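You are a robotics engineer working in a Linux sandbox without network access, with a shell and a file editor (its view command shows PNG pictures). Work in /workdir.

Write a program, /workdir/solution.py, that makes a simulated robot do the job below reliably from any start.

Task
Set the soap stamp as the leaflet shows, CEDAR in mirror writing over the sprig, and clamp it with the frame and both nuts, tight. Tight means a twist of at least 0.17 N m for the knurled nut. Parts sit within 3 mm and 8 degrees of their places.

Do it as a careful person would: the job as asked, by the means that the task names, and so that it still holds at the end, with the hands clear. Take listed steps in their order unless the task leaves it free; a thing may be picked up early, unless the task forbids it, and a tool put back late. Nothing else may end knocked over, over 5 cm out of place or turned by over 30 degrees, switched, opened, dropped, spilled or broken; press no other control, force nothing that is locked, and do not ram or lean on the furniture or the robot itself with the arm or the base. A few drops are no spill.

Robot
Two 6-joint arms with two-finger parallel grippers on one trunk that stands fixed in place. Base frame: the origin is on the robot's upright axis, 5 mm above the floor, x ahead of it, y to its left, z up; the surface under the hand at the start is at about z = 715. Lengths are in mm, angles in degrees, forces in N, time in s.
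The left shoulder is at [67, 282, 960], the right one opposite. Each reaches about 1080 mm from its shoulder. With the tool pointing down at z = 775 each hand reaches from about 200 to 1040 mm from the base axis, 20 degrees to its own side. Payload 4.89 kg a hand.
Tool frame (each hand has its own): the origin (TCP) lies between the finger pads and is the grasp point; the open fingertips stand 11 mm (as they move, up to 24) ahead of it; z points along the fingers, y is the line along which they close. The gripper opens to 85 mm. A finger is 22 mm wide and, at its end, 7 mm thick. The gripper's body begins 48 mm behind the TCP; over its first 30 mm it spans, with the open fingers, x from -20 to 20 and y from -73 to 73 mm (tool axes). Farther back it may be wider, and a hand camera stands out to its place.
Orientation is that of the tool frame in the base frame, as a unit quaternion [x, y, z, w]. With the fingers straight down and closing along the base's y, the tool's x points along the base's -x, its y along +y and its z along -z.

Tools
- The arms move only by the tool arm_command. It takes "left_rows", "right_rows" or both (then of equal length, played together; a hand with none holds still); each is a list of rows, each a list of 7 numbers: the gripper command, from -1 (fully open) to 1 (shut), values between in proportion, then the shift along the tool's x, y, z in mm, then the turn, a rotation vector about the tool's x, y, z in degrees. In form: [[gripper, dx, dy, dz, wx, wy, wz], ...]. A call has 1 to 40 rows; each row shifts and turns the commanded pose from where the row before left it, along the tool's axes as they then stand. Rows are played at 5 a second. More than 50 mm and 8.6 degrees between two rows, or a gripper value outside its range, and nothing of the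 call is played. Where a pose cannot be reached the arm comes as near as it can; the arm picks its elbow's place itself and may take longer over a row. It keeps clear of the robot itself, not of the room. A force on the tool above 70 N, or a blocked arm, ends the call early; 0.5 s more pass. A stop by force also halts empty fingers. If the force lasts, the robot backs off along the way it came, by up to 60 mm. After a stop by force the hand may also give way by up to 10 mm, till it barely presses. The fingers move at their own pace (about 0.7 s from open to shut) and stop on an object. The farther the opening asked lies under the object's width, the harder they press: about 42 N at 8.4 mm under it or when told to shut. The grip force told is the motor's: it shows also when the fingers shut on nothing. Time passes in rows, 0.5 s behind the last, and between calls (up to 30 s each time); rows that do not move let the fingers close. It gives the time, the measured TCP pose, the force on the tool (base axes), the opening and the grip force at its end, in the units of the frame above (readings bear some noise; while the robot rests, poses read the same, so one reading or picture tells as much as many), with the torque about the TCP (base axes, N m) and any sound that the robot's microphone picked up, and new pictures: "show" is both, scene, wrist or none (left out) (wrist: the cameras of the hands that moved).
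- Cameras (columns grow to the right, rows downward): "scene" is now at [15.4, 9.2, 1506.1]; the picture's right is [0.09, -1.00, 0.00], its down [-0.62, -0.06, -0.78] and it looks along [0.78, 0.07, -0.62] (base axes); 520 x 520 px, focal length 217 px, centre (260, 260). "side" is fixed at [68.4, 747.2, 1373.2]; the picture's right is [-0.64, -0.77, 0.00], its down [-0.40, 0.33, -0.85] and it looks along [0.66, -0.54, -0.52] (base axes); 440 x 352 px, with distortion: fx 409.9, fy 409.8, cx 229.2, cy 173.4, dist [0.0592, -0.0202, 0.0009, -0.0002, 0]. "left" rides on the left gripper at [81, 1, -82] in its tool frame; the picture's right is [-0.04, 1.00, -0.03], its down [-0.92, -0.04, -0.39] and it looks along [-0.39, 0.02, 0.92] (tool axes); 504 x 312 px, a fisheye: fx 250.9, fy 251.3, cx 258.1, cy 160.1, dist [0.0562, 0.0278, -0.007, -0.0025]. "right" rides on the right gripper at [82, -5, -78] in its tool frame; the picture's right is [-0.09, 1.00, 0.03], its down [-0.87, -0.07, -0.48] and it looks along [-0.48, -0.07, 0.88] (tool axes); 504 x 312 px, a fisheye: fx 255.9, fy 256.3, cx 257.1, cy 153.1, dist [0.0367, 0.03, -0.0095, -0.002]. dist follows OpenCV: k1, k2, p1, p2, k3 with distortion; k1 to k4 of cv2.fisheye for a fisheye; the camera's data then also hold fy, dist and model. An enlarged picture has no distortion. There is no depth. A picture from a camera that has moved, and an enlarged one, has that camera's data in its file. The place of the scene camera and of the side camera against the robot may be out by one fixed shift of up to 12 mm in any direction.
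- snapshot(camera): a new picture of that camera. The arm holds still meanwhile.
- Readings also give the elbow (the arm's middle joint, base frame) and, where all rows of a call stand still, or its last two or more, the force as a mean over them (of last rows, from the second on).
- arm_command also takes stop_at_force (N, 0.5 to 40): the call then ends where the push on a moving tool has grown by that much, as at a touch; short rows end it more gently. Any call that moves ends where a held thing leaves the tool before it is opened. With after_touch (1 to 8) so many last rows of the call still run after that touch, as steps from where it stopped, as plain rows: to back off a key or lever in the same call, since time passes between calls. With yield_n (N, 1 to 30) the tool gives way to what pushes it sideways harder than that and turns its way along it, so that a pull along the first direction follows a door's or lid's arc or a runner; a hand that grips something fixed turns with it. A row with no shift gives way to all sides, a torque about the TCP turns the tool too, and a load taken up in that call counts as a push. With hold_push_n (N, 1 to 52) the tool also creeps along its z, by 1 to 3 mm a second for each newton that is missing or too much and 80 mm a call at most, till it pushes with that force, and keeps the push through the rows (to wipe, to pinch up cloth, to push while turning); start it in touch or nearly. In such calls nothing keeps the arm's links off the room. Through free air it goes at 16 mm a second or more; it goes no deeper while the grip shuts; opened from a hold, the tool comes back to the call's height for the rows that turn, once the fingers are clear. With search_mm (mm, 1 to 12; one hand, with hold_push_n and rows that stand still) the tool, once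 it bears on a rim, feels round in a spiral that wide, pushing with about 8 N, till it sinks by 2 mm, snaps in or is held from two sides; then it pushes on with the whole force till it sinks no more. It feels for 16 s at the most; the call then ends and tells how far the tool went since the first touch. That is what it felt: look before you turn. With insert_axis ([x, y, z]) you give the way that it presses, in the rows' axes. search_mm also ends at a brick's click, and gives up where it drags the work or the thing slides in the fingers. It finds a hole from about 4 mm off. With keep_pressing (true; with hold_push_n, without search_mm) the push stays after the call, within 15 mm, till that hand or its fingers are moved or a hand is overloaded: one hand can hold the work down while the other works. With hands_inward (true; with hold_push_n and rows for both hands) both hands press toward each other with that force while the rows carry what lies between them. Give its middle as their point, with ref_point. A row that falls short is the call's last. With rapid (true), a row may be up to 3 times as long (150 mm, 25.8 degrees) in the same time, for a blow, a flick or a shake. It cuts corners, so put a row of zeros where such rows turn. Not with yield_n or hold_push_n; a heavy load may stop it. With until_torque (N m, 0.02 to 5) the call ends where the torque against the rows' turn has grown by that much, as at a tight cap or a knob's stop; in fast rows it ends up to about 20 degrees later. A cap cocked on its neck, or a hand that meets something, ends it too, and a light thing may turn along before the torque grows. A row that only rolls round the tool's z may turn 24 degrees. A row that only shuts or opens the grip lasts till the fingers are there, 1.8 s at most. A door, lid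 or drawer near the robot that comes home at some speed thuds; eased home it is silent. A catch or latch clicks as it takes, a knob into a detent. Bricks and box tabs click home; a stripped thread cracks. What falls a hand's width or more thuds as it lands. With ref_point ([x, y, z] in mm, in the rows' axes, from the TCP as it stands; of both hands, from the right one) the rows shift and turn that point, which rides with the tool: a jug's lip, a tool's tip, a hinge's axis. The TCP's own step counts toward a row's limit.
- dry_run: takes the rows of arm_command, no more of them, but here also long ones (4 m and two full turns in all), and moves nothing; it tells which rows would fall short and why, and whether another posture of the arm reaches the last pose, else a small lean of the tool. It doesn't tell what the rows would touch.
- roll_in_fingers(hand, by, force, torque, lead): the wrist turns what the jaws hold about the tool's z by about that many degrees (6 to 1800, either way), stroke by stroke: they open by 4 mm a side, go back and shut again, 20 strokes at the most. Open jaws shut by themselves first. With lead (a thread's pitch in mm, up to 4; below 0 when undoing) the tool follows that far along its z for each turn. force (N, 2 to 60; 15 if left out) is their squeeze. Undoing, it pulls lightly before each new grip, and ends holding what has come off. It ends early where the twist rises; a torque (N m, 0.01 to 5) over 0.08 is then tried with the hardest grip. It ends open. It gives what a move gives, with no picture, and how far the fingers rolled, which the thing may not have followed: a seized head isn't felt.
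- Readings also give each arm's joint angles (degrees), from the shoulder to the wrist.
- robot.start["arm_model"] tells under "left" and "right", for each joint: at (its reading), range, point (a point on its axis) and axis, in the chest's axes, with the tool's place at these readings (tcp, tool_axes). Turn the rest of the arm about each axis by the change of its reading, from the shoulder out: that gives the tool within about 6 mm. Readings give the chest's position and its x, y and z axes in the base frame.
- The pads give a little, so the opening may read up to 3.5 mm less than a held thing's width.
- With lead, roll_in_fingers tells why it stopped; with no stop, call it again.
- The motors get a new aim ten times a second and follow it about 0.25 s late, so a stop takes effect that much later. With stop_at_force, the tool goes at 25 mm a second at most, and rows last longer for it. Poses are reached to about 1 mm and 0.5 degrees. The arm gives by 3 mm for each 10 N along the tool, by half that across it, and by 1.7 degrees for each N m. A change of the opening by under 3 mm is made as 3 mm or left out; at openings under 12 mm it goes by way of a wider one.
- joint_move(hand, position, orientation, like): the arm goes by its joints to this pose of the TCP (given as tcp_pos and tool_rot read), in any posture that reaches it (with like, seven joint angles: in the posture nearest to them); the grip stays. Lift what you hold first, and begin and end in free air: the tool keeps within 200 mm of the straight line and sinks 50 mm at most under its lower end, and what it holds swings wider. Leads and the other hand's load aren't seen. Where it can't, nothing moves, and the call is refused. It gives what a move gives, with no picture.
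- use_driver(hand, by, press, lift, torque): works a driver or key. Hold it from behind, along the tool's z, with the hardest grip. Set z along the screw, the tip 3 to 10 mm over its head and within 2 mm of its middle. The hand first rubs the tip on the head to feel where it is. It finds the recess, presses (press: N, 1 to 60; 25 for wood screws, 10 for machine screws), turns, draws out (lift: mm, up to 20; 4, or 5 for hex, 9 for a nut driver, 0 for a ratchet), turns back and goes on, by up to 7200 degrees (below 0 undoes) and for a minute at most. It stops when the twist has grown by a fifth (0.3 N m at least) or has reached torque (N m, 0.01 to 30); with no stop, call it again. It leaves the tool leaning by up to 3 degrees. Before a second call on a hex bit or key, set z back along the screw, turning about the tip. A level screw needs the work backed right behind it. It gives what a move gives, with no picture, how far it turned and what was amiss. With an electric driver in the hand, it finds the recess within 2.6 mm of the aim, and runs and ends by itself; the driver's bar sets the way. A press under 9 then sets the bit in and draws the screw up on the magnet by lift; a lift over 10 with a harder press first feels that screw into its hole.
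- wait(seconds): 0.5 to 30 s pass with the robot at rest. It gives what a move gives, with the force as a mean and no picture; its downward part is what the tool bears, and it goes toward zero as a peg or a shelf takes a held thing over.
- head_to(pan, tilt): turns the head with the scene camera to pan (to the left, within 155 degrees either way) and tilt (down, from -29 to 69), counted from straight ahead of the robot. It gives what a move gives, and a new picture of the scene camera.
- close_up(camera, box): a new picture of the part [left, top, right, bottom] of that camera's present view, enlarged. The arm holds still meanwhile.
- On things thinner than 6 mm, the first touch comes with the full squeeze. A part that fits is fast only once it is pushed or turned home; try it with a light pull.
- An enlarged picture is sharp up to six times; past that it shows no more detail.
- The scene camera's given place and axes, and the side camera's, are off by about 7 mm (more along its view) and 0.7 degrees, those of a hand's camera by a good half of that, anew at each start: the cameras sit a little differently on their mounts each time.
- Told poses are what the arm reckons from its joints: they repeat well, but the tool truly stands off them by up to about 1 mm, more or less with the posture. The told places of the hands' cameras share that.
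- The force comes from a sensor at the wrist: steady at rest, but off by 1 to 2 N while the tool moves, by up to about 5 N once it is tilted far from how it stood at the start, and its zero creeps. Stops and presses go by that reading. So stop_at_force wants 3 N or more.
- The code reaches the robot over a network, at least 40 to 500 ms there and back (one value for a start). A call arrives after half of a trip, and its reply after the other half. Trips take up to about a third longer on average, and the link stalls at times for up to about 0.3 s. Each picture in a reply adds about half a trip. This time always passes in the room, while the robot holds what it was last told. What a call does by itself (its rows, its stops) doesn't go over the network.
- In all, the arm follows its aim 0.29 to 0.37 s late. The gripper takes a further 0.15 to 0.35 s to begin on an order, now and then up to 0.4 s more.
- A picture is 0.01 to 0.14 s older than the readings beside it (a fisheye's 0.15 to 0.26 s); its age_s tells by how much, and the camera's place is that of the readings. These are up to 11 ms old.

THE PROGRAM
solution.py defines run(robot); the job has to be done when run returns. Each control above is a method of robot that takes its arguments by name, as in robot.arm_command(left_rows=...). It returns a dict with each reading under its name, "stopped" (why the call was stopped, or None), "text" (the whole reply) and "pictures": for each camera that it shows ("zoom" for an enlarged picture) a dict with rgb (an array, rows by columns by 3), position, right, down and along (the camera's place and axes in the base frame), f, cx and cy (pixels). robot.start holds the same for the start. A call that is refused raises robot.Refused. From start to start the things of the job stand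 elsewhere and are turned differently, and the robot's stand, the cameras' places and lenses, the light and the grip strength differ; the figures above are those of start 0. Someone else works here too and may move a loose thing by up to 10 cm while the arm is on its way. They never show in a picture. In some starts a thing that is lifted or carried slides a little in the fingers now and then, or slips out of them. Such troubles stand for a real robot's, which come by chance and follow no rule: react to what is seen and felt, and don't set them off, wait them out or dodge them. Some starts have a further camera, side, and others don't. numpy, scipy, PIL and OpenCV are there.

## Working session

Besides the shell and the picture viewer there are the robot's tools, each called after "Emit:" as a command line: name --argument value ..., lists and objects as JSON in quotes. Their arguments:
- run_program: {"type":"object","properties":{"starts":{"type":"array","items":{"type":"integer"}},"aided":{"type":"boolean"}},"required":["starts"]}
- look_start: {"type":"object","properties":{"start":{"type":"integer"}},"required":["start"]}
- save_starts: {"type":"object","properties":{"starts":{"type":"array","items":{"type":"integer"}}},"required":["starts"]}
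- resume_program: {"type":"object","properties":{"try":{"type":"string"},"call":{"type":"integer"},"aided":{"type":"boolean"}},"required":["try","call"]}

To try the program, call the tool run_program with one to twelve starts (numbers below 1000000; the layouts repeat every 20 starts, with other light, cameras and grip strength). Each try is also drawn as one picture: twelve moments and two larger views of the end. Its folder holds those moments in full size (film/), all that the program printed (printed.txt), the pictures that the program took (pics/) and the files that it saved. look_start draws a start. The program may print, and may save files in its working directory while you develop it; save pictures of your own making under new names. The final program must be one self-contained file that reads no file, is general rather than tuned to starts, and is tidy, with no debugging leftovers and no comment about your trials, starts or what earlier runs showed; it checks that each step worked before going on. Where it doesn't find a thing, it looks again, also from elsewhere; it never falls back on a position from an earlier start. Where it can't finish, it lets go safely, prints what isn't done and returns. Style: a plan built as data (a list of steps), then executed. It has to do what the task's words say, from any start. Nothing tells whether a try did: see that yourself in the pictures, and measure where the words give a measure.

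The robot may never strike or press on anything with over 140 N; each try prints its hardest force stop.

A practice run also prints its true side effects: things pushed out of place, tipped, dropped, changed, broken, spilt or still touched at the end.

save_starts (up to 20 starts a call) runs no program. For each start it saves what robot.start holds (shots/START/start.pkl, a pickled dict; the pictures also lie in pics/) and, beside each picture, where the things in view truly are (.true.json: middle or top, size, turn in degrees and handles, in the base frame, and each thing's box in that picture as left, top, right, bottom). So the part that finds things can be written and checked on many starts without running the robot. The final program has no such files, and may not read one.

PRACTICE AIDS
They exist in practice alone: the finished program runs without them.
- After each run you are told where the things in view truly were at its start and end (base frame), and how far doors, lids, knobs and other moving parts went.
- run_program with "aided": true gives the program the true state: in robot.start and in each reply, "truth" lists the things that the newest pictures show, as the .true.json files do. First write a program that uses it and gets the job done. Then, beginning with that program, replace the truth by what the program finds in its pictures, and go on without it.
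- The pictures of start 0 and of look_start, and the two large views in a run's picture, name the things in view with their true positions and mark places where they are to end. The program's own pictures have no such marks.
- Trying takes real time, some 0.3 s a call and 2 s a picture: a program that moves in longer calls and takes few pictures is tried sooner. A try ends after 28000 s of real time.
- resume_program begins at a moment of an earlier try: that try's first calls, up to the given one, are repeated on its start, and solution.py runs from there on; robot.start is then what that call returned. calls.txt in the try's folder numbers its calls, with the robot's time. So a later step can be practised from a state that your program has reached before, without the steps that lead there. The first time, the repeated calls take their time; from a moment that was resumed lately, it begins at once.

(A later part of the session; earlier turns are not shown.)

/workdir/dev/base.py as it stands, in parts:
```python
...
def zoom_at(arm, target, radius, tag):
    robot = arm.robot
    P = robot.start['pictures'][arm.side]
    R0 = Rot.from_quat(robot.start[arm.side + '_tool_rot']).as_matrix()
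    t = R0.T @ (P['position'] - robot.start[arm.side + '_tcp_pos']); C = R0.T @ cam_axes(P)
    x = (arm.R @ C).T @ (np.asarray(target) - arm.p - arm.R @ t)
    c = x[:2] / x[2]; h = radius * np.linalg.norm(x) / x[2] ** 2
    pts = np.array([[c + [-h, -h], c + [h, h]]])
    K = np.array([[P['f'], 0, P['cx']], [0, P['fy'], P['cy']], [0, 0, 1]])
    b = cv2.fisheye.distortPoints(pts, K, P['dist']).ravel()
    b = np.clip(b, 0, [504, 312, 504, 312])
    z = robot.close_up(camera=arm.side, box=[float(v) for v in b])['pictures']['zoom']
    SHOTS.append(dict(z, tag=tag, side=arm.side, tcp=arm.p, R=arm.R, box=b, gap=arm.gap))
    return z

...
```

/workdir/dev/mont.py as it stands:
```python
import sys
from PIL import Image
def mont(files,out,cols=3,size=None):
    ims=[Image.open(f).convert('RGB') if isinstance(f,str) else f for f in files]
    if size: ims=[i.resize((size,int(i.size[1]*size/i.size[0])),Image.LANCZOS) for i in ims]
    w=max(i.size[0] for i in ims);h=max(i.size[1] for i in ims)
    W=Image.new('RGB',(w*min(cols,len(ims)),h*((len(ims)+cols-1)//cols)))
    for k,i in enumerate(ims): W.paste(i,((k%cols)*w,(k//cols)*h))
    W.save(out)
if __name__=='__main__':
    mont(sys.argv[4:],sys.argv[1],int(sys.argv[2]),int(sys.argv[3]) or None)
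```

View /workdir/pics/m.png

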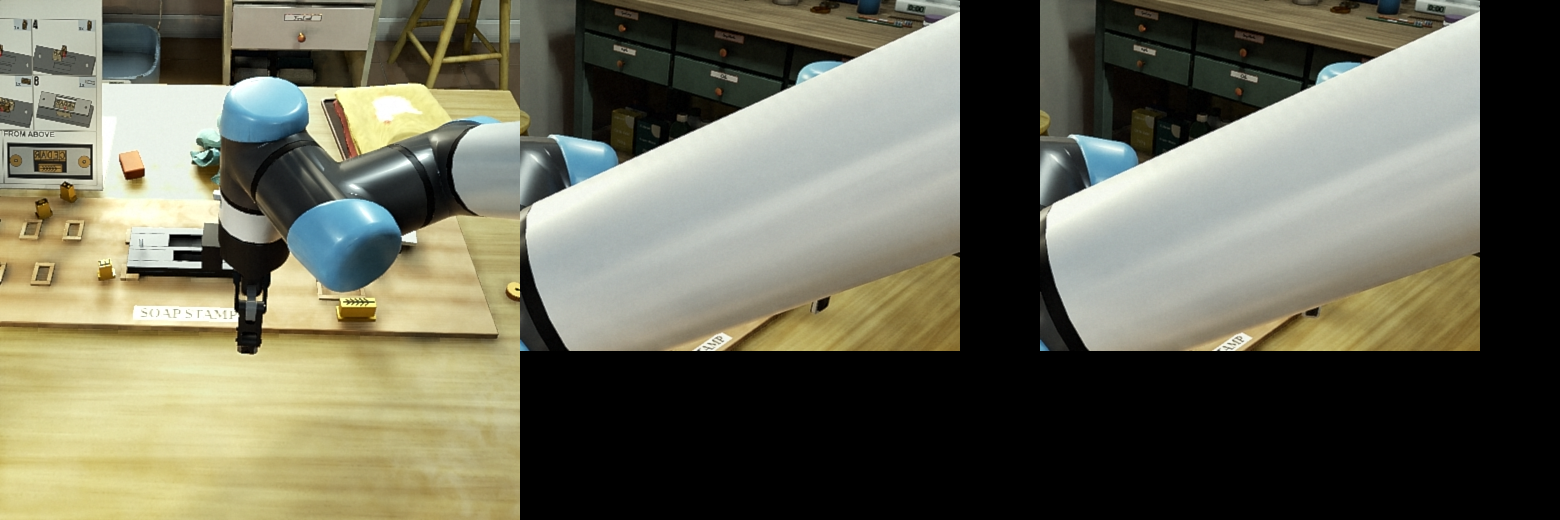

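View /workdir/runs/004_start0/film.png

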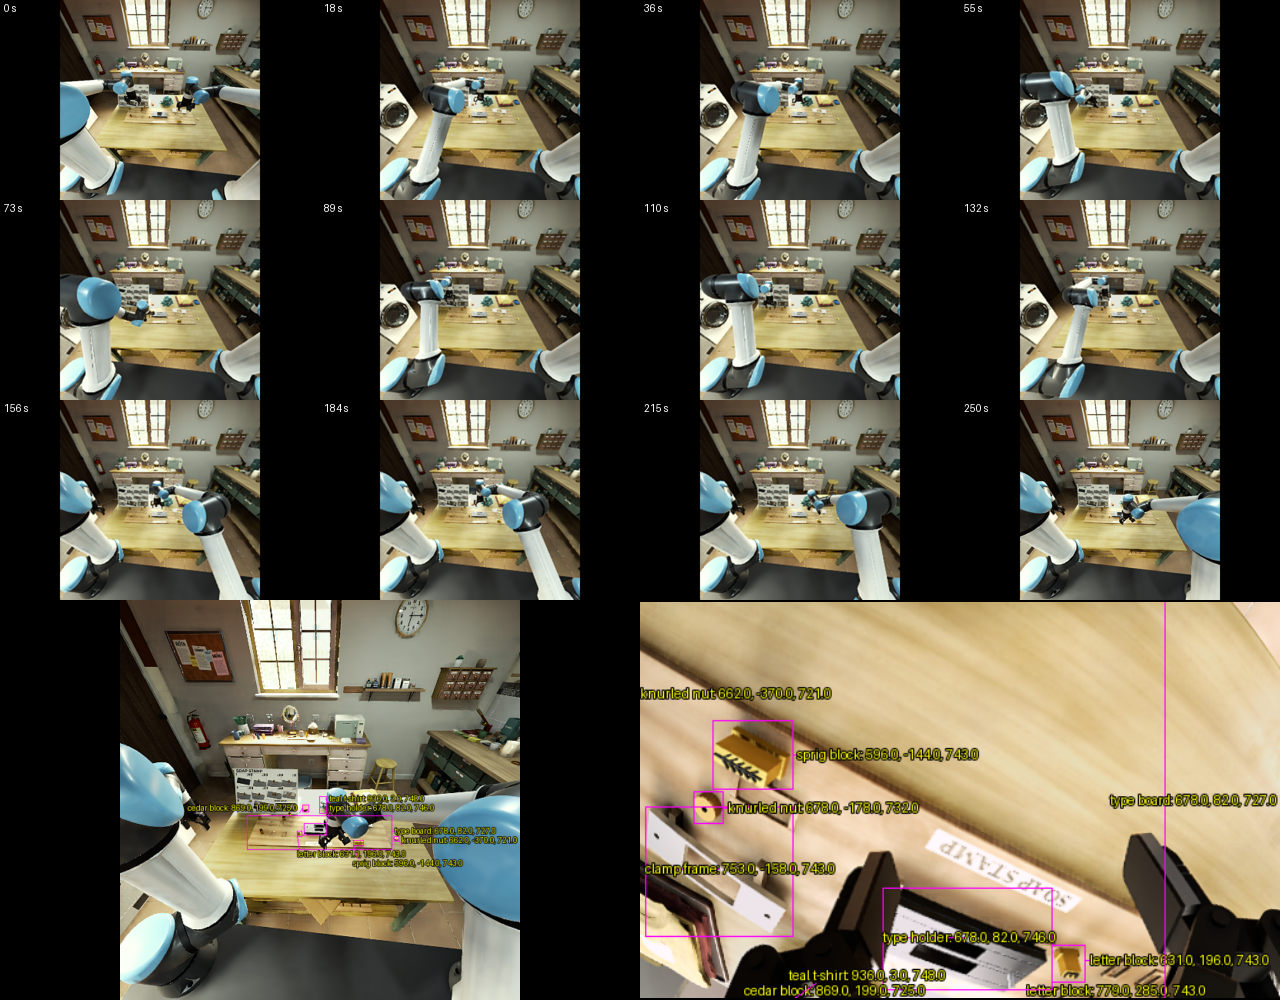

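```bash
cd /workdir && cat > dev/geo.py <<'EOF'
import pickle,sys,cv2,numpy as np
from scipy.spatial.transform import Rotation as Rot
from scipy.optimize import least_squares
def cam(s,d=np.zeros(6)):
    C=np.column_stack([s['right'],s['down'],s['along']]); C=Rot.from_matrix(C).as_matrix()
    return s['position']+C@d[:3], C@Rot.from_rotvec(d[3:],degrees=True).as_matrix()
def proj(s,X,d):
    p,C=cam(s,d); x=(X-p)@C
    return x[...,:2]/x[...,2:]*s['f']+[s['cx'],s['cy']]
def rays(s,uv,d):
    p,C=cam(s,d); r=np.c_[(uv-[s['cx'],s['cy']])/s['f'],np.ones(len(uv))]@C.T
    return p,r/np.linalg.norm(r,axis=1)[:,None]
def rect(s,d,c,yaw,w,h,res):
    a=np.radians(yaw); ex=np.array([np.cos(a),np.sin(a),0]); ey=np.array([-np.sin(a),np.cos(a),0])
    u,v=np.meshgrid(np.arange(-w,w,res),np.arange(h,-h,-res))
    uv=proj(s,np.array(c)+u[...,None]*ex+v[...,None]*ey,d).astype(np.float32)
    return cv2.remap(s['rgb'],uv[...,0],uv[...,1],cv2.INTER_CUBIC)
def grid(im,w,h,res,step):
    im=im.copy(); o=im.copy()
    for x in np.arange(-(w//step)*step,w,step):
        u=int(round((x+w)/res)); cv2.line(o,(u,0),(u,im.shape[0]),(255,0,0) if x==0 else (0,255,255),1); cv2.putText(im,f'{x:g}',(u+1,10),0,0.35,(255,0,0));cv2.putText(o,f'{x:g}',(u+1,10),0,0.35,(255,0,0))
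    for y in np.arange(-(h//step)*step,h,step):
        v=int(round((h-y)/res)); cv2.line(o,(0,v),(im.shape[1],v),(255,0,0) if y==0 else (0,255,255),1); cv2.putText(im,f'{y:g}',(1,v-1),0,0.35,(255,0,0));cv2.putText(o,f'{y:g}',(1,v-1),0,0.35,(255,0,0))
    return cv2.addWeighted(im,0.65,o,0.35,0)
EOF
cat > /tmp/ba.py <<'EOF'
import sys; sys.path.insert(0,'/workdir/dev')
from geo import *
S=pickle.load(open('runs/004_start0/shots.pkl','rb'))
sift=cv2.SIFT_create(3000,contrastThreshold=0.01)
out={}
for side in('left','right'):
    V=[s for s in S if s['side']==side and s['tag'] in('holder','clamp','letter4','letter2')]
    F=[]
    for s in V:
        k,de=sift.detectAndCompute(cv2.cvtColor(s['rgb'],cv2.COLOR_RGB2GRAY),None); F.append((np.array([x.pt for x in k]),de))
    M=[]
    def res1(i,j,a,b,d):
        p,r=rays(V[i],a,d);q,t=rays(V[j],b,d); n=np.cross(r,t); n/=np.linalg.norm(n,axis=1)[:,None]
        return n@(q-p)
    for i in range(len(V)):
        for j in range(i):
            m=[a for a,b in cv2.BFMatcher().knnMatch(F[i][1],F[j][1],2) if a.distance<0.7*b.distance]
            if len(m)<5: continue
            a=F[i][0][[x.queryIdx for x in m]];b=F[j][0][[x.trainIdx for x in m]]
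            ok=np.abs(res1(i,j,a,b,np.zeros(6)))<10
            if ok.sum()>4: M.append((i,j,a[ok],b[ok]))
    f=lambda d:np.concatenate([res1(*m,d) for m in M])
    d=np.zeros(6)
    for sc in(3,1,0.3): d=least_squares(f,d,loss='cauchy',f_scale=sc).x
    r=f(d); print(side,len(M),len(r),d.round(2),np.median(np.abs(r)),(np.abs(r)<0.5).mean())
    out[side]=d
pickle.dump(out,open('/tmp/he.pkl','wb'))
from PIL import Image
s=S[6]; a=grid(rect(s,out['left'],[678,82,743],-86,100,45,0.15),100,45,0.15,10)
s=S[56]; b=grid(rect(s,out['right'],[753,-158,747],85,100,40,0.15),100,40,0.15,10)
Image.fromarray(np.vstack([a,b])).save('pics/m.png')
EOF
python3 /tmp/ba.py
```

```text
left 26 538 [  0.39   1.34 195.19   0.72   2.77 -12.58] 0.547178816424895 0.4962825278810409
right 22 523 [-0.57  4.27  5.5   0.05 -0.04  0.02] 0.2246010038455487 0.6539196940726577
```

View /workdir/pics/m.png

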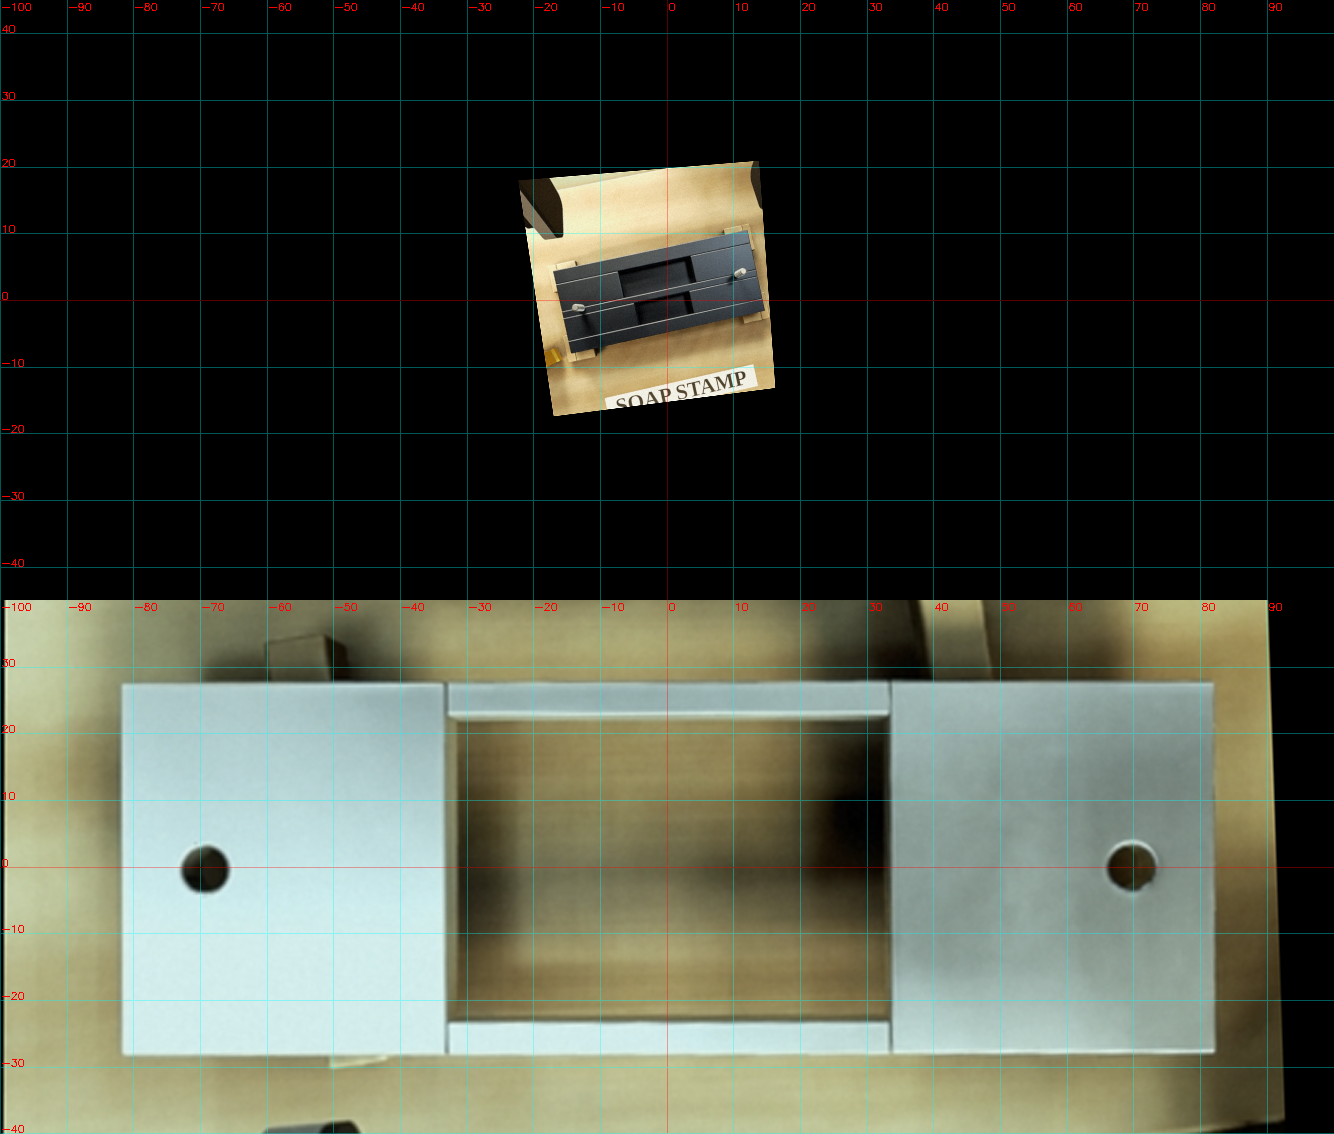

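```bash
cd /workdir && sed -i 's/f=lambda d:np.concatenate(\[res1(\*m,d) for m in M\])/f=lambda d:np.concatenate([res1(*m,d)*230\/(230-d[2]) for m in M]+[np.repeat(d[2]*0.01,30)])/' /tmp/ba.py && sed -i '$d' /tmp/ba.py && cat >> /tmp/ba.py <<'EOF'
o=[]
for i,c,y in[(25,[631,196,758.5],-161),(29,[734,468,758.5],-46),(33,[623,418,758.5],136),(37,[779,285,758.5],-27)]:
    o.append(grid(rect(S[i],out['left'],c,y,8.3,13,0.05),8.3,13,0.05,2))
o=np.hstack(o); o=np.pad(o,((0,0),(0,a.shape[1]-o.shape[1]),(0,0)))
Image.fromarray(np.vstack([a,o])).save('pics/m.png')
EOF
python3 /tmp/ba.py
```

```text
left 26 568 [ 4.    0.62  3.04 -0.03  0.35 -0.72] 0.3338611643359203 0.573943661971831
right 22 553 [-0.63  4.27  3.8   0.04 -0.03  0.01] 0.21343382623043264 0.6708860759493671
```

View /workdir/pics/m.png

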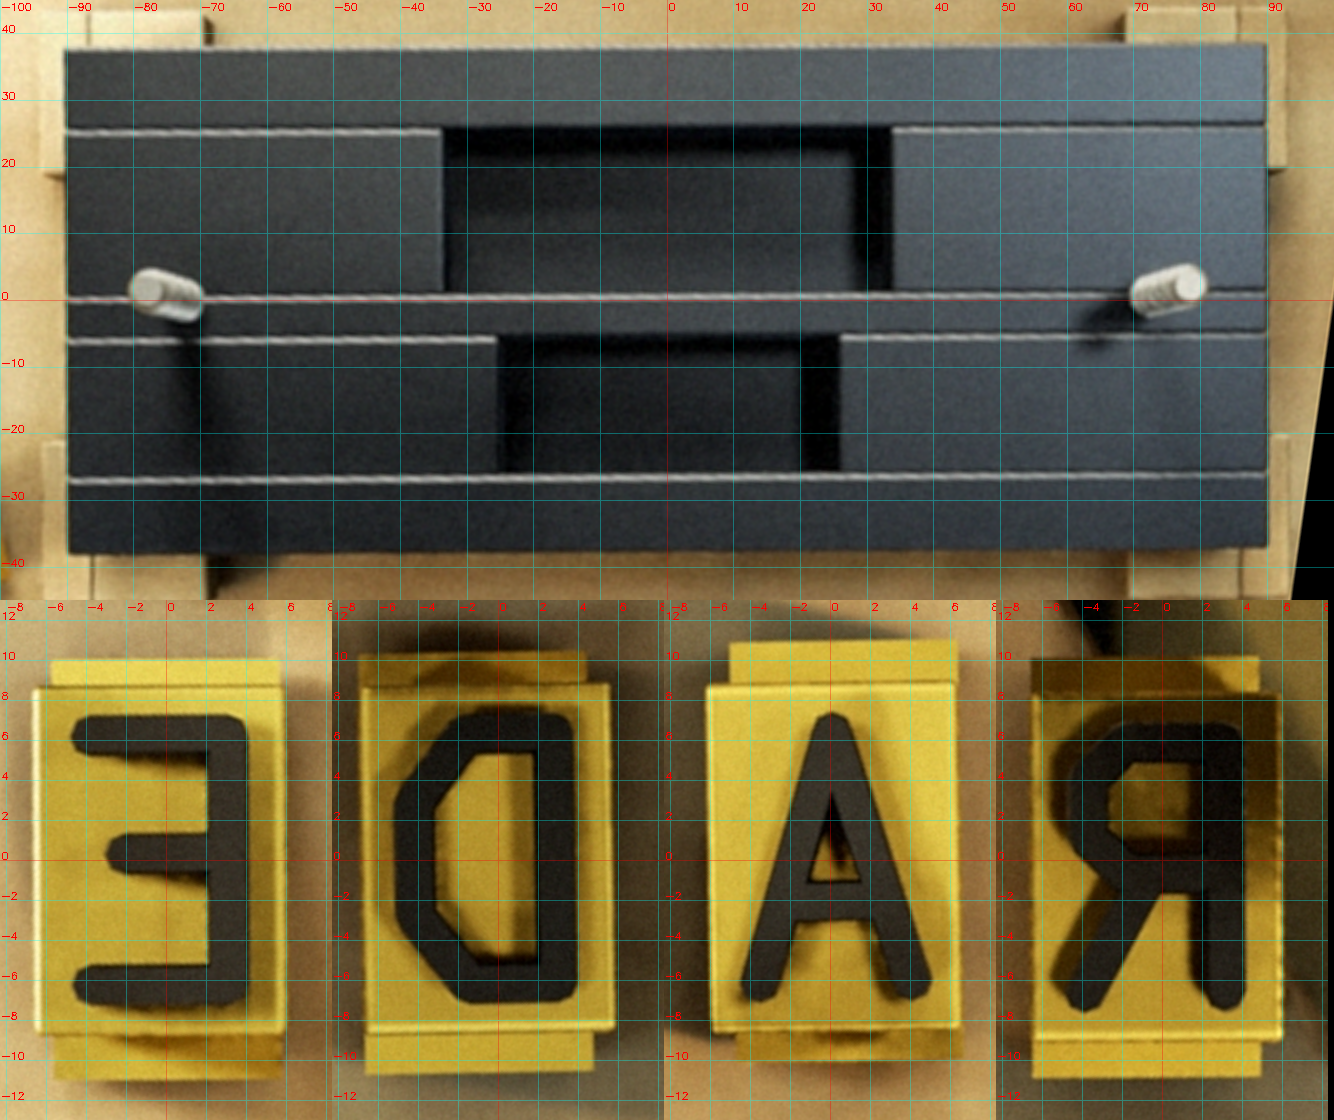

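```bash
cd /workdir && cat > dev/measure.py <<'EOF'
import sys; sys.path.insert(0,'/workdir/dev')
from geo import *
from PIL import Image
from mont import mont
import itertools
def seg(a,b,n):
    a,b=np.array(a,float),np.array(b,float); t=(np.arange(n)+.5)/n*0.9+0.05
    return a+t[:,None]*(b-a),np.tile((b-a)/np.linalg.norm(b-a),(n,1))
def ring(x0,x1,y0,y1,z,n,m=None):
    m=m or n
    return [seg((x0,y0,z),(x1,y0,z),n),seg((x0,y1,z),(x1,y1,z),n),seg((x0,y0,z),(x0,y1,z),m),seg((x1,y0,z),(x1,y1,z),m)]
def posts(x,y,z0,z1,n): return [seg((a*x,b*y,z0),(a*x,b*y,z1),n) for a in(-1,1) for b in(-1,1)]
def circ(c,r,n):
    a=np.arange(n)*2*np.pi/n
    return np.array(c)+r*np.c_[np.cos(a),np.sin(a),0*a],np.c_[-np.sin(a),np.cos(a),0*a]
def cat(E): return np.vstack([e[0] for e in E]),np.vstack([e[1] for e in E])
def hidden(P,eye,boxes):
    h=np.zeros(len(P),bool); d=eye-P
    for lo,hi in boxes:
        a=(np.array(lo)+.05-P)/d;b=(np.array(hi)-.05-P)/d
        t0=np.minimum(a,b).max(1);t1=np.maximum(a,b).min(1)
        h|=(t1>np.maximum(t0,0))
    return h
def fit(jobs,x,free,sig=(3,2,1.2,0.8,0.5,0.35,0.3,0.3),prior={}):
    """jobs: list of (shot, model(x)->(P,T,boxes,R,p), he(x))"""
    x=dict(x); x0=dict(x)
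    for sg in sig:
        obs=[]
        for s,model,he in jobs:
            P,T,B,R,p=model(x); d=he(x); eye=(cam(s,d)[0]-p)@R
            uv=proj(s,P@R.T+p,d); t=proj(s,(P+.1*T)@R.T+p,d)-uv; t/=np.linalg.norm(t,axis=1)[:,None]; n=t[:,::-1]*[1,-1]
            ok=~hidden(P,eye,B)&(uv>8).all(1)&(uv<495).all(1)
            k=s['f']/np.linalg.norm(eye); w=max(sg*k,1.0)
            o=np.arange(-3*w-1,3*w+1,0.25)
            im=cv2.GaussianBlur(s['rgb'].astype(np.float32),(0,0),0.7)
            pr=0
            for a in(-2,0,2):
                q=(uv[:,None]+a*t[:,None]+o[None,:,None]*n[:,None]).astype(np.float32)
                pr=pr+cv2.remap(im,q[...,0],q[...,1],cv2.INTER_CUBIC)/3
            g=np.linalg.norm(np.gradient(pr,0.25,axis=1),axis=2)
            pk=(g>=np.roll(g,1,1))&(g>np.roll(g,-1,1))
            j=np.argmax(g*pk*np.exp(-o**2/2/w**2),1); st=g[np.arange(len(j)),j]
            ok&=st>2.5
            obs.append((ok,uv+o[j][:,None]*n,n,k,np.minimum(st/10,1)**.5))
        def f(v):
            y=dict(x); y.update(zip(free,v)); r=[]
            for (s,model,he),(ok,tg,n,k,w) in zip(jobs,obs):
                P,T,B,R,p=model(y); r.append((((proj(s,P@R.T+p,he(y))-tg)*n).sum(1)/k*w)[ok])
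            return np.concatenate(r+[[(y[k]-x0[k])*0.01 for k in free]])
        r=least_squares(f,[x[k] for k in free],loss='cauchy',f_scale=sg/2,max_nfev=6)
        x.update(zip(free,r.x))
    print('median res',np.median(np.abs(r.fun)).round(3),{k:round(float(x[k]),2) for k in free})
    return x
def draw(s,model,he,x,z=1):
    P,T,B,R,p=model(x); d=he(x); eye=(cam(s,d)[0]-p)@R; im=cv2.resize(s['rgb'],None,fx=z,fy=z)
    for u in proj(s,P@R.T+p,d)[~hidden(P,eye,B)]: cv2.circle(im,tuple(np.round(((u+.5)*z-.5)*16).astype(int)),12,(255,0,0),-1,cv2.LINE_AA,4)
    return Image.fromarray(im)
def pose(x,k): return Rot.from_euler('z',x[k+'a'],degrees=True).as_matrix(),np.array([x[k+'x'],x[k+'y'],x[k+'z']])
def holder(x):
    L,W,H=x['L'],x['W'],x['H']
    E=ring(-L,L,-W,W,0,30,15)+ring(-60,60,-W,W,-H,20)[:2]+ring(-L,L,-15,15,-H,8)[2:]+posts(L,W,-10,0,4)
    E+=ring(-x['p1'],x['p1'],x['y2'],x['y3'],0,15,8)+ring(-x['p2'],x['p2'],x['y0'],x['y1'],0,12,8)
    for k in range(4):
        for s in(-1,1): E.append(seg((s*36,x[f's{k}'],0),(s*66,x[f's{k}'],0),8))
    for s in(-1,1): E.append(circ((s*x['st'],0,x['sh']),x['sr'],12))
    return *cat(E),[((-L,-W,-H),(L,W,0))],*pose(x,'h')
if __name__=='__main__':
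    S=pickle.load(open('runs/004_start0/shots.pkl','rb')); HE=pickle.load(open('/tmp/he.pkl','rb'))
    x=dict(hx=678,hy=82,hz=745.5,ha=-86,L=88.6,W=37.4,H=18,p1=33.2,p2=25.3,y0=-25.6,y1=-4.9,y2=1,y3=25.6,s0=-25.6,s1=-4.9,s2=1,s3=25.6,st=70.9,sh=19,sr=2.2)
    for sd in HE: x.update({sd[0]+'c'+str(i):HE[sd][i] for i in range(6)})
    he={sd:(lambda x,sd=sd:np.array([x[sd[0]+'c'+str(i)] for i in range(6)])) for sd in HE}
    dims='L W H p1 p2 y0 y1 y2 y3 s0 s1 s2 s3 st sh sr'.split()
    for sd in('right','left'):
        J=[(s,holder,he[sd]) for s in S if s['side']==sd and s['tag'] in('holder','pocket','stud')]
        x=fit(J,x,['hx','hy','hz','ha']+dims[1:]+[sd[0]+'c'+str(i) for i in range(6)],sig=(2,1.2,.8,.5,.4))
        # every view on its own
        for s,_,_ in J:
            if s['tag']=='holder': fit([(s,holder,he[sd])],x,['hx','hy','hz','ha'],sig=(1,.6,.4,.3))
    pickle.dump(x,open('/tmp/x.pkl','wb'))
    mont([draw(S[i],holder,he['left'],x) for i in(3,4,5,9,13,14)],'pics/m.png',3)
EOF
time python3 dev/measure.py
```

```text
median res 0.105 {'hx': 677.98, 'hy': 81.94, 'hz': 747.89, 'ha': -86.73, 'W': 37.1, 'H': 20.17, 'p1': 33.19, 'p2': 25.28, 'y0': -25.72, 'y1': -4.89, 'y2': 0.88, 'y3': 25.65, 's0': -25.8, 's1': -5.28, 's2': 0.82, 's3': 25.26, 'st': 71.03, 'sh': 17.24, 'sr': 1.89, 'rc0': -0.92, 'rc1': 4.12, 'rc2': 1.29, 'rc3': -0.06, 'rc4': 0.03, 'rc5': 0.3}
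median res 0.094 {'hx': 677.93, 'hy': 81.87, 'hz': 748.32, 'ha': -86.74}
median res 0.178 {'hx': 678.09, 'hy': 81.93, 'hz': 747.71, 'ha': -86.8}
median res 0.097 {'hx': 677.94, 'hy': 81.81, 'hz': 748.08, 'ha': -86.72}
median res 0.087 {'hx': 677.88, 'hy': 82.01, 'hz': 747.63, 'ha': -86.76}
median res 0.099 {'hx': 678.0, 'hy': 81.82, 'hz': 747.96, 'ha': -86.73}
median res 0.087 {'hx': 677.99, 'hy': 82.05, 'hz': 747.92, 'ha': -86.68}
median res 0.094 {'hx': 677.88, 'hy': 82.09, 'hz': 747.55, 'ha': -86.72}
median res 0.119 {'hx': 678.18, 'hy': 82.28, 'hz': 747.37, 'ha': -85.91, 'W': 37.14, 'H': 20.2, 'p1': 33.21, 'p2': 25.3, 'y0': -25.94, 'y1': -5.12, 'y2': 0.71, 'y3': 25.73, 's0': -25.99, 's1': -5.48, 's2': 0.64, 's3': 25.11, 'st': 71.07, 'sh': 17.12, 'sr': 1.97, 'lc0': 5.3, 'lc1': 0.2, 'lc2': 2.59, 'lc3': -0.22, 'lc4': 0.09, 'lc5': -0.55}
median res 0.094 {'hx': 678.32, 'hy': 82.46, 'hz': 747.32, 'ha': -85.89}
median res 0.095 {'hx': 678.07, 'hy': 82.46, 'hz': 747.47, 'ha': -85.78}
median res 0.096 {'hx': 678.2, 'hy': 82.09, 'hz': 747.63, 'ha': -85.94}
median res 0.101 {'hx': 678.04, 'hy': 82.35, 'hz': 747.4, 'ha': -85.92}
median res 0.099 {'hx': 678.15, 'hy': 82.02, 'hz': 747.07, 'ha': -85.99}
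median res 0.1 {'hx': 678.29, 'hy': 82.28, 'hz': 747.07, 'ha': -85.8}
median res 0.145 {'hx': 678.51, 'hy': 82.22, 'hz': 747.17, 'ha': -85.82}
real	0m17.802s
user	0m21.970s
sys	0m0.166s
```

View /workdir/pics/m.png

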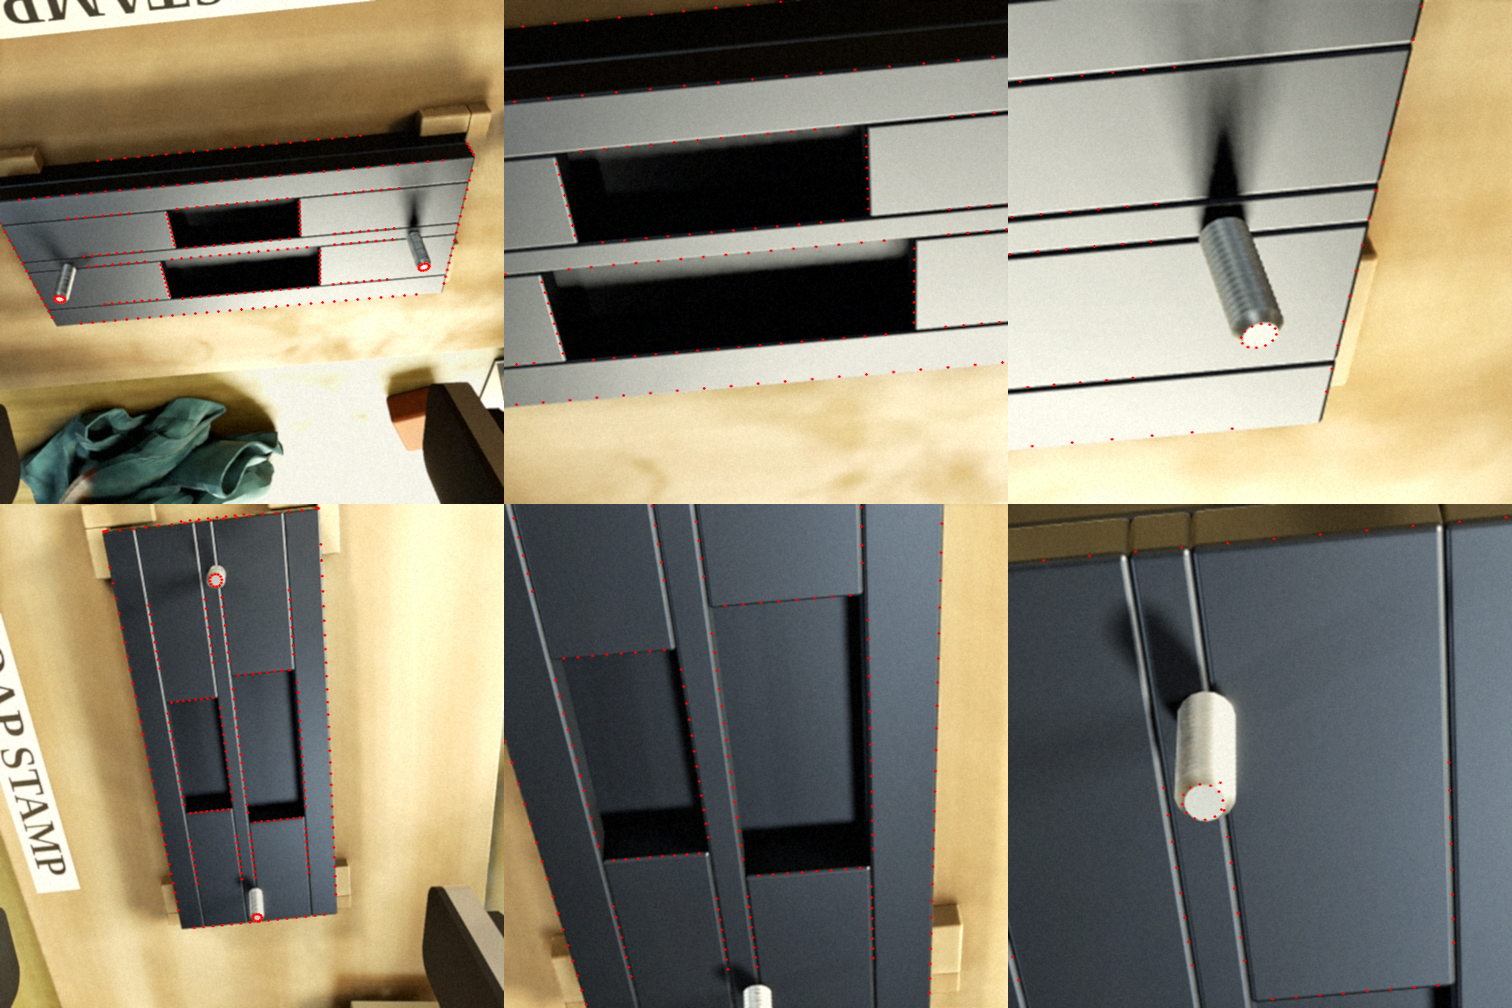

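```bash
cd /workdir && cat > /tmp/m2.py <<'EOF'
import sys; sys.path.insert(0,'/workdir/dev')
from measure import *
S=pickle.load(open('runs/004_start0/shots.pkl','rb')); x=pickle.load(open('/tmp/x.pkl','rb'))
he={sd:(lambda x,sd=sd:np.array([x[sd[0]+'c'+str(i)] for i in range(6)])) for sd in('left','right')}
def block(k):
    def m(x):
        a,b,f,c,d,h=[x[n] for n in'fa fb fh ba bb bh'.split()]
        E=ring(-a,a,-b,b,0,10)+ring(-a,a,-b,b,f,10)+posts(a,b,0,f,4)+posts(c,d,f,h,12)+ring(-c,c,-d,d,h,10)
        return *cat(E),[((-a,-b,0),(a,b,f)),((-c,-d,0),(c,d,h)),((-c+2,-d+2,h),(c-2,d-2,h+1.5))],*pose(x,k)
    return m
x.update(fa=6.4,fb=11.8,fh=6,ba=6.4,bb=8.85,bh=29.5)
J=[];free=[]
for k,c,y in[(0,[739,313],-144),(1,[631,196],-161),(2,[734,468],-46),(3,[623,418],136),(4,[779,285],-27)]:
    n=f'l{k}'; x.update({n+'x':c[0],n+'y':c[1],n+'z':727.3,n+'a':y}); free+=[n+a for a in'xyza']
    J+=[(s,block(n),he['left']) for s in S if s['tag']==f'letter{k}']
x=fit(J,x,free+'fa fb fh ba bb bh'.split(),sig=(1,.7,.5,.4,.3))
ims=[draw(*J[i],x) for i in(5,13)]
for j in J[4:12]: 
    n='l'+j[0]['tag'][-1]; fit([j],x,[n+'x',n+'y',n+'a']+'fa fb fh ba bb bh'.split(),sig=(.5,.3,.2,.15))
x.update(fa=24.6,fb=9.8,fh=6,ba=21.6,bb=6.9,bh=29.5,sx=596,sy=-144,sz=727.5,sa=-85)
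j=(S[51],block('s'),he['right']); x=fit([j],x,'sx sy sa fa fb fh ba bb bh'.split(),sig=(1.5,1,.7,.5,.3,.2)); ims.append(draw(*j,x))
a=grid(rect(S[51],he['right'](x),[x['sx'],x['sy'],x['sz']+x['bh']+1.5],x['sa'],25.2,10,0.0333),25.2,10,0.0333,2)
def nut(x):
    return *cat([circ((0,0,x['nh']),x['nr'],60),circ((0,0,x['nh']),x['ni'],20),circ((0,0,0),x['nr2'],60)]),[((-10,-10,0),(10,10,x['nh']))],*pose(x,'n')
x.update(nx=678,ny=-178,nz=727.5,na=0,nh=10.8,nr=12,nr2=12.2,ni=3)
J=[(s,nut,he['right']) for s in S if s['tag']=='knurl']; x=fit(J,x,'nx ny nz nh nr nr2 ni'.split(),sig=(1,.7,.5,.3)); ims.append(draw(*J[2],x))
def frame(x):
    L,W,H,a,b=[x[k] for k in'FL FW FH wa wb'.split()]
    E=ring(-L,L,-W,W,0,30,15)+ring(-L,L,-W,W,-H,30,15)+ring(-a,a,-b,b,0,15)+ring(-a,a,-b,b,-H,15)+[circ((s*x['ho'],0,0),x['hr'],16) for s in(-1,1)]
    return *cat(E),[((-L,-W,-H),(-a,W,0)),((a,-W,-H),(L,W,0)),((-L,-W,-H),(L,-b,0)),((-L,b,-H),(L,W,0))],*pose(x,'F')
x.update(Fx=753,Fy=-158,Fz=747.3,Fa=85,FL=83.6,FW=28.5,FH=7.9,wa=33.8,wb=23.3,ho=70.9,hr=3.6)
J=[(s,frame,he['right']) for s in S if s['tag']=='clamp']; x=fit(J,x,'Fx Fy Fz Fa FW FH wa wb FL hr'.split(),sig=(2,1,.7,.5,.3)); ims+=[draw(*J[i],x) for i in(1,2)]
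for j in J: fit([j],x,'Fx Fy Fz Fa FW FH wa wb FL hr'.split(),sig=(1,.7,.5,.3))
mont(ims,'pics/m.png',3)
m=np.array(Image.open('pics/m.png'))
Image.fromarray(np.vstack([m,a[:,:1512]])).save('pics/m.png')
EOF
time python3 /tmp/m2.py
```

```text
median res 0.084 {'l0x': 738.77, 'l0y': 313.46, 'l0z': 727.99, 'l0a': -143.28, 'l1x': 631.64, 'l1y': 196.68, 'l1z': 728.56, 'l1a': -160.78, 'l2x': 733.9, 'l2y': 469.02, 'l2z': 728.55, 'l2a': -45.2, 'l3x': 623.01, 'l3y': 418.56, 'l3z': 728.68, 'l3a': 136.48, 'l4x': 778.81, 'l4y': 285.23, 'l4z': 728.44, 'l4a': -26.99, 'fa': 6.39, 'fb': 11.86, 'fh': 7.13, 'ba': 6.3, 'bb': 8.74, 'bh': 28.23}
median res 0.018 {'l1x': 631.6, 'l1y': 196.57, 'l1a': -160.91, 'fa': 6.38, 'fb': 11.82, 'fh': 8.05, 'ba': 6.4, 'bb': 8.78, 'bh': 27.21}
median res 0.028 {'l1x': 631.81, 'l1y': 196.69, 'l1a': -160.47, 'fa': 6.58, 'fb': 11.88, 'fh': 7.05, 'ba': 5.98, 'bb': 8.89, 'bh': 28.34}
median res 0.049 {'l1x': 631.64, 'l1y': 196.68, 'l1a': -160.78, 'fa': 6.39, 'fb': 11.86, 'fh': 7.13, 'ba': 6.3, 'bb': 8.74, 'bh': 28.23}
median res 0.026 {'l1x': 631.67, 'l1y': 196.94, 'l1a': -161.0, 'fa': 6.39, 'fb': 11.92, 'fh': 7.01, 'ba': 6.09, 'bb': 9.09, 'bh': 28.2}
median res 0.021 {'l2x': 734.02, 'l2y': 468.86, 'l2a': -45.15, 'fa': 6.5, 'fb': 11.58, 'fh': 12.19, 'ba': 6.4, 'bb': 8.82, 'bh': 25.43}
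median res 0.028 {'l2x': 733.7, 'l2y': 469.02, 'l2a': -45.32, 'fa': 6.4, 'fb': 11.88, 'fh': 7.02, 'ba': 6.42, 'bb': 8.61, 'bh': 28.62}
median res 0.034 {'l2x': 734.06, 'l2y': 468.79, 'l2a': -45.03, 'fa': 6.6, 'fb': 11.87, 'fh': 7.13, 'ba': 6.26, 'bb': 8.82, 'bh': 28.05}
median res 0.027 {'l2x': 733.76, 'l2y': 469.11, 'l2a': -44.98, 'fa': 6.43, 'fb': 11.94, 'fh': 7.12, 'ba': 6.39, 'bb': 8.55, 'bh': 28.15}
median res 0.032 {'sx': 597.12, 'sy': -142.71, 'sa': -85.4, 'fa': 24.97, 'fb': 10.0, 'fh': 7.06, 'ba': 22.99, 'bb': 6.85, 'bh': 28.26}
median res 0.089 {'nx': 677.96, 'ny': -178.14, 'nz': 728.27, 'nh': 10.25, 'nr': 12.38, 'nr2': 12.88, 'ni': 3.26}
median res 0.105 {'Fx': 753.39, 'Fy': -157.87, 'Fz': 746.96, 'Fa': 84.85, 'FW': 28.55, 'FH': 7.6, 'wa': 34.23, 'wb': 23.56, 'FL': 83.83, 'hr': 3.43}
median res 0.082 {'Fx': 753.43, 'Fy': -157.94, 'Fz': 747.27, 'Fa': 84.86, 'FW': 28.48, 'FH': -0.01, 'wa': 34.23, 'wb': 23.4, 'FL': 83.68, 'hr': 3.49}
median res 0.084 {'Fx': 752.87, 'Fy': -157.8, 'Fz': 747.33, 'Fa': 84.65, 'FW': 28.56, 'FH': 7.46, 'wa': 34.11, 'wb': 23.59, 'FL': 83.76, 'hr': 3.5}
median res 0.079 {'Fx': 752.86, 'Fy': -157.53, 'Fz': 747.13, 'Fa': 84.97, 'FW': 28.5, 'FH': 7.63, 'wa': 34.15, 'wb': 23.63, 'FL': 83.58, 'hr': 3.55}
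median res 0.089 {'Fx': 753.22, 'Fy': -158.62, 'Fz': 747.79, 'Fa': 84.85, 'FW': 28.45, 'FH': 7.61, 'wa': 34.16, 'wb': 23.39, 'FL': 83.42, 'hr': 3.44}
real	0m13.014s
user	0m16.012s
sys	0m0.250s
```

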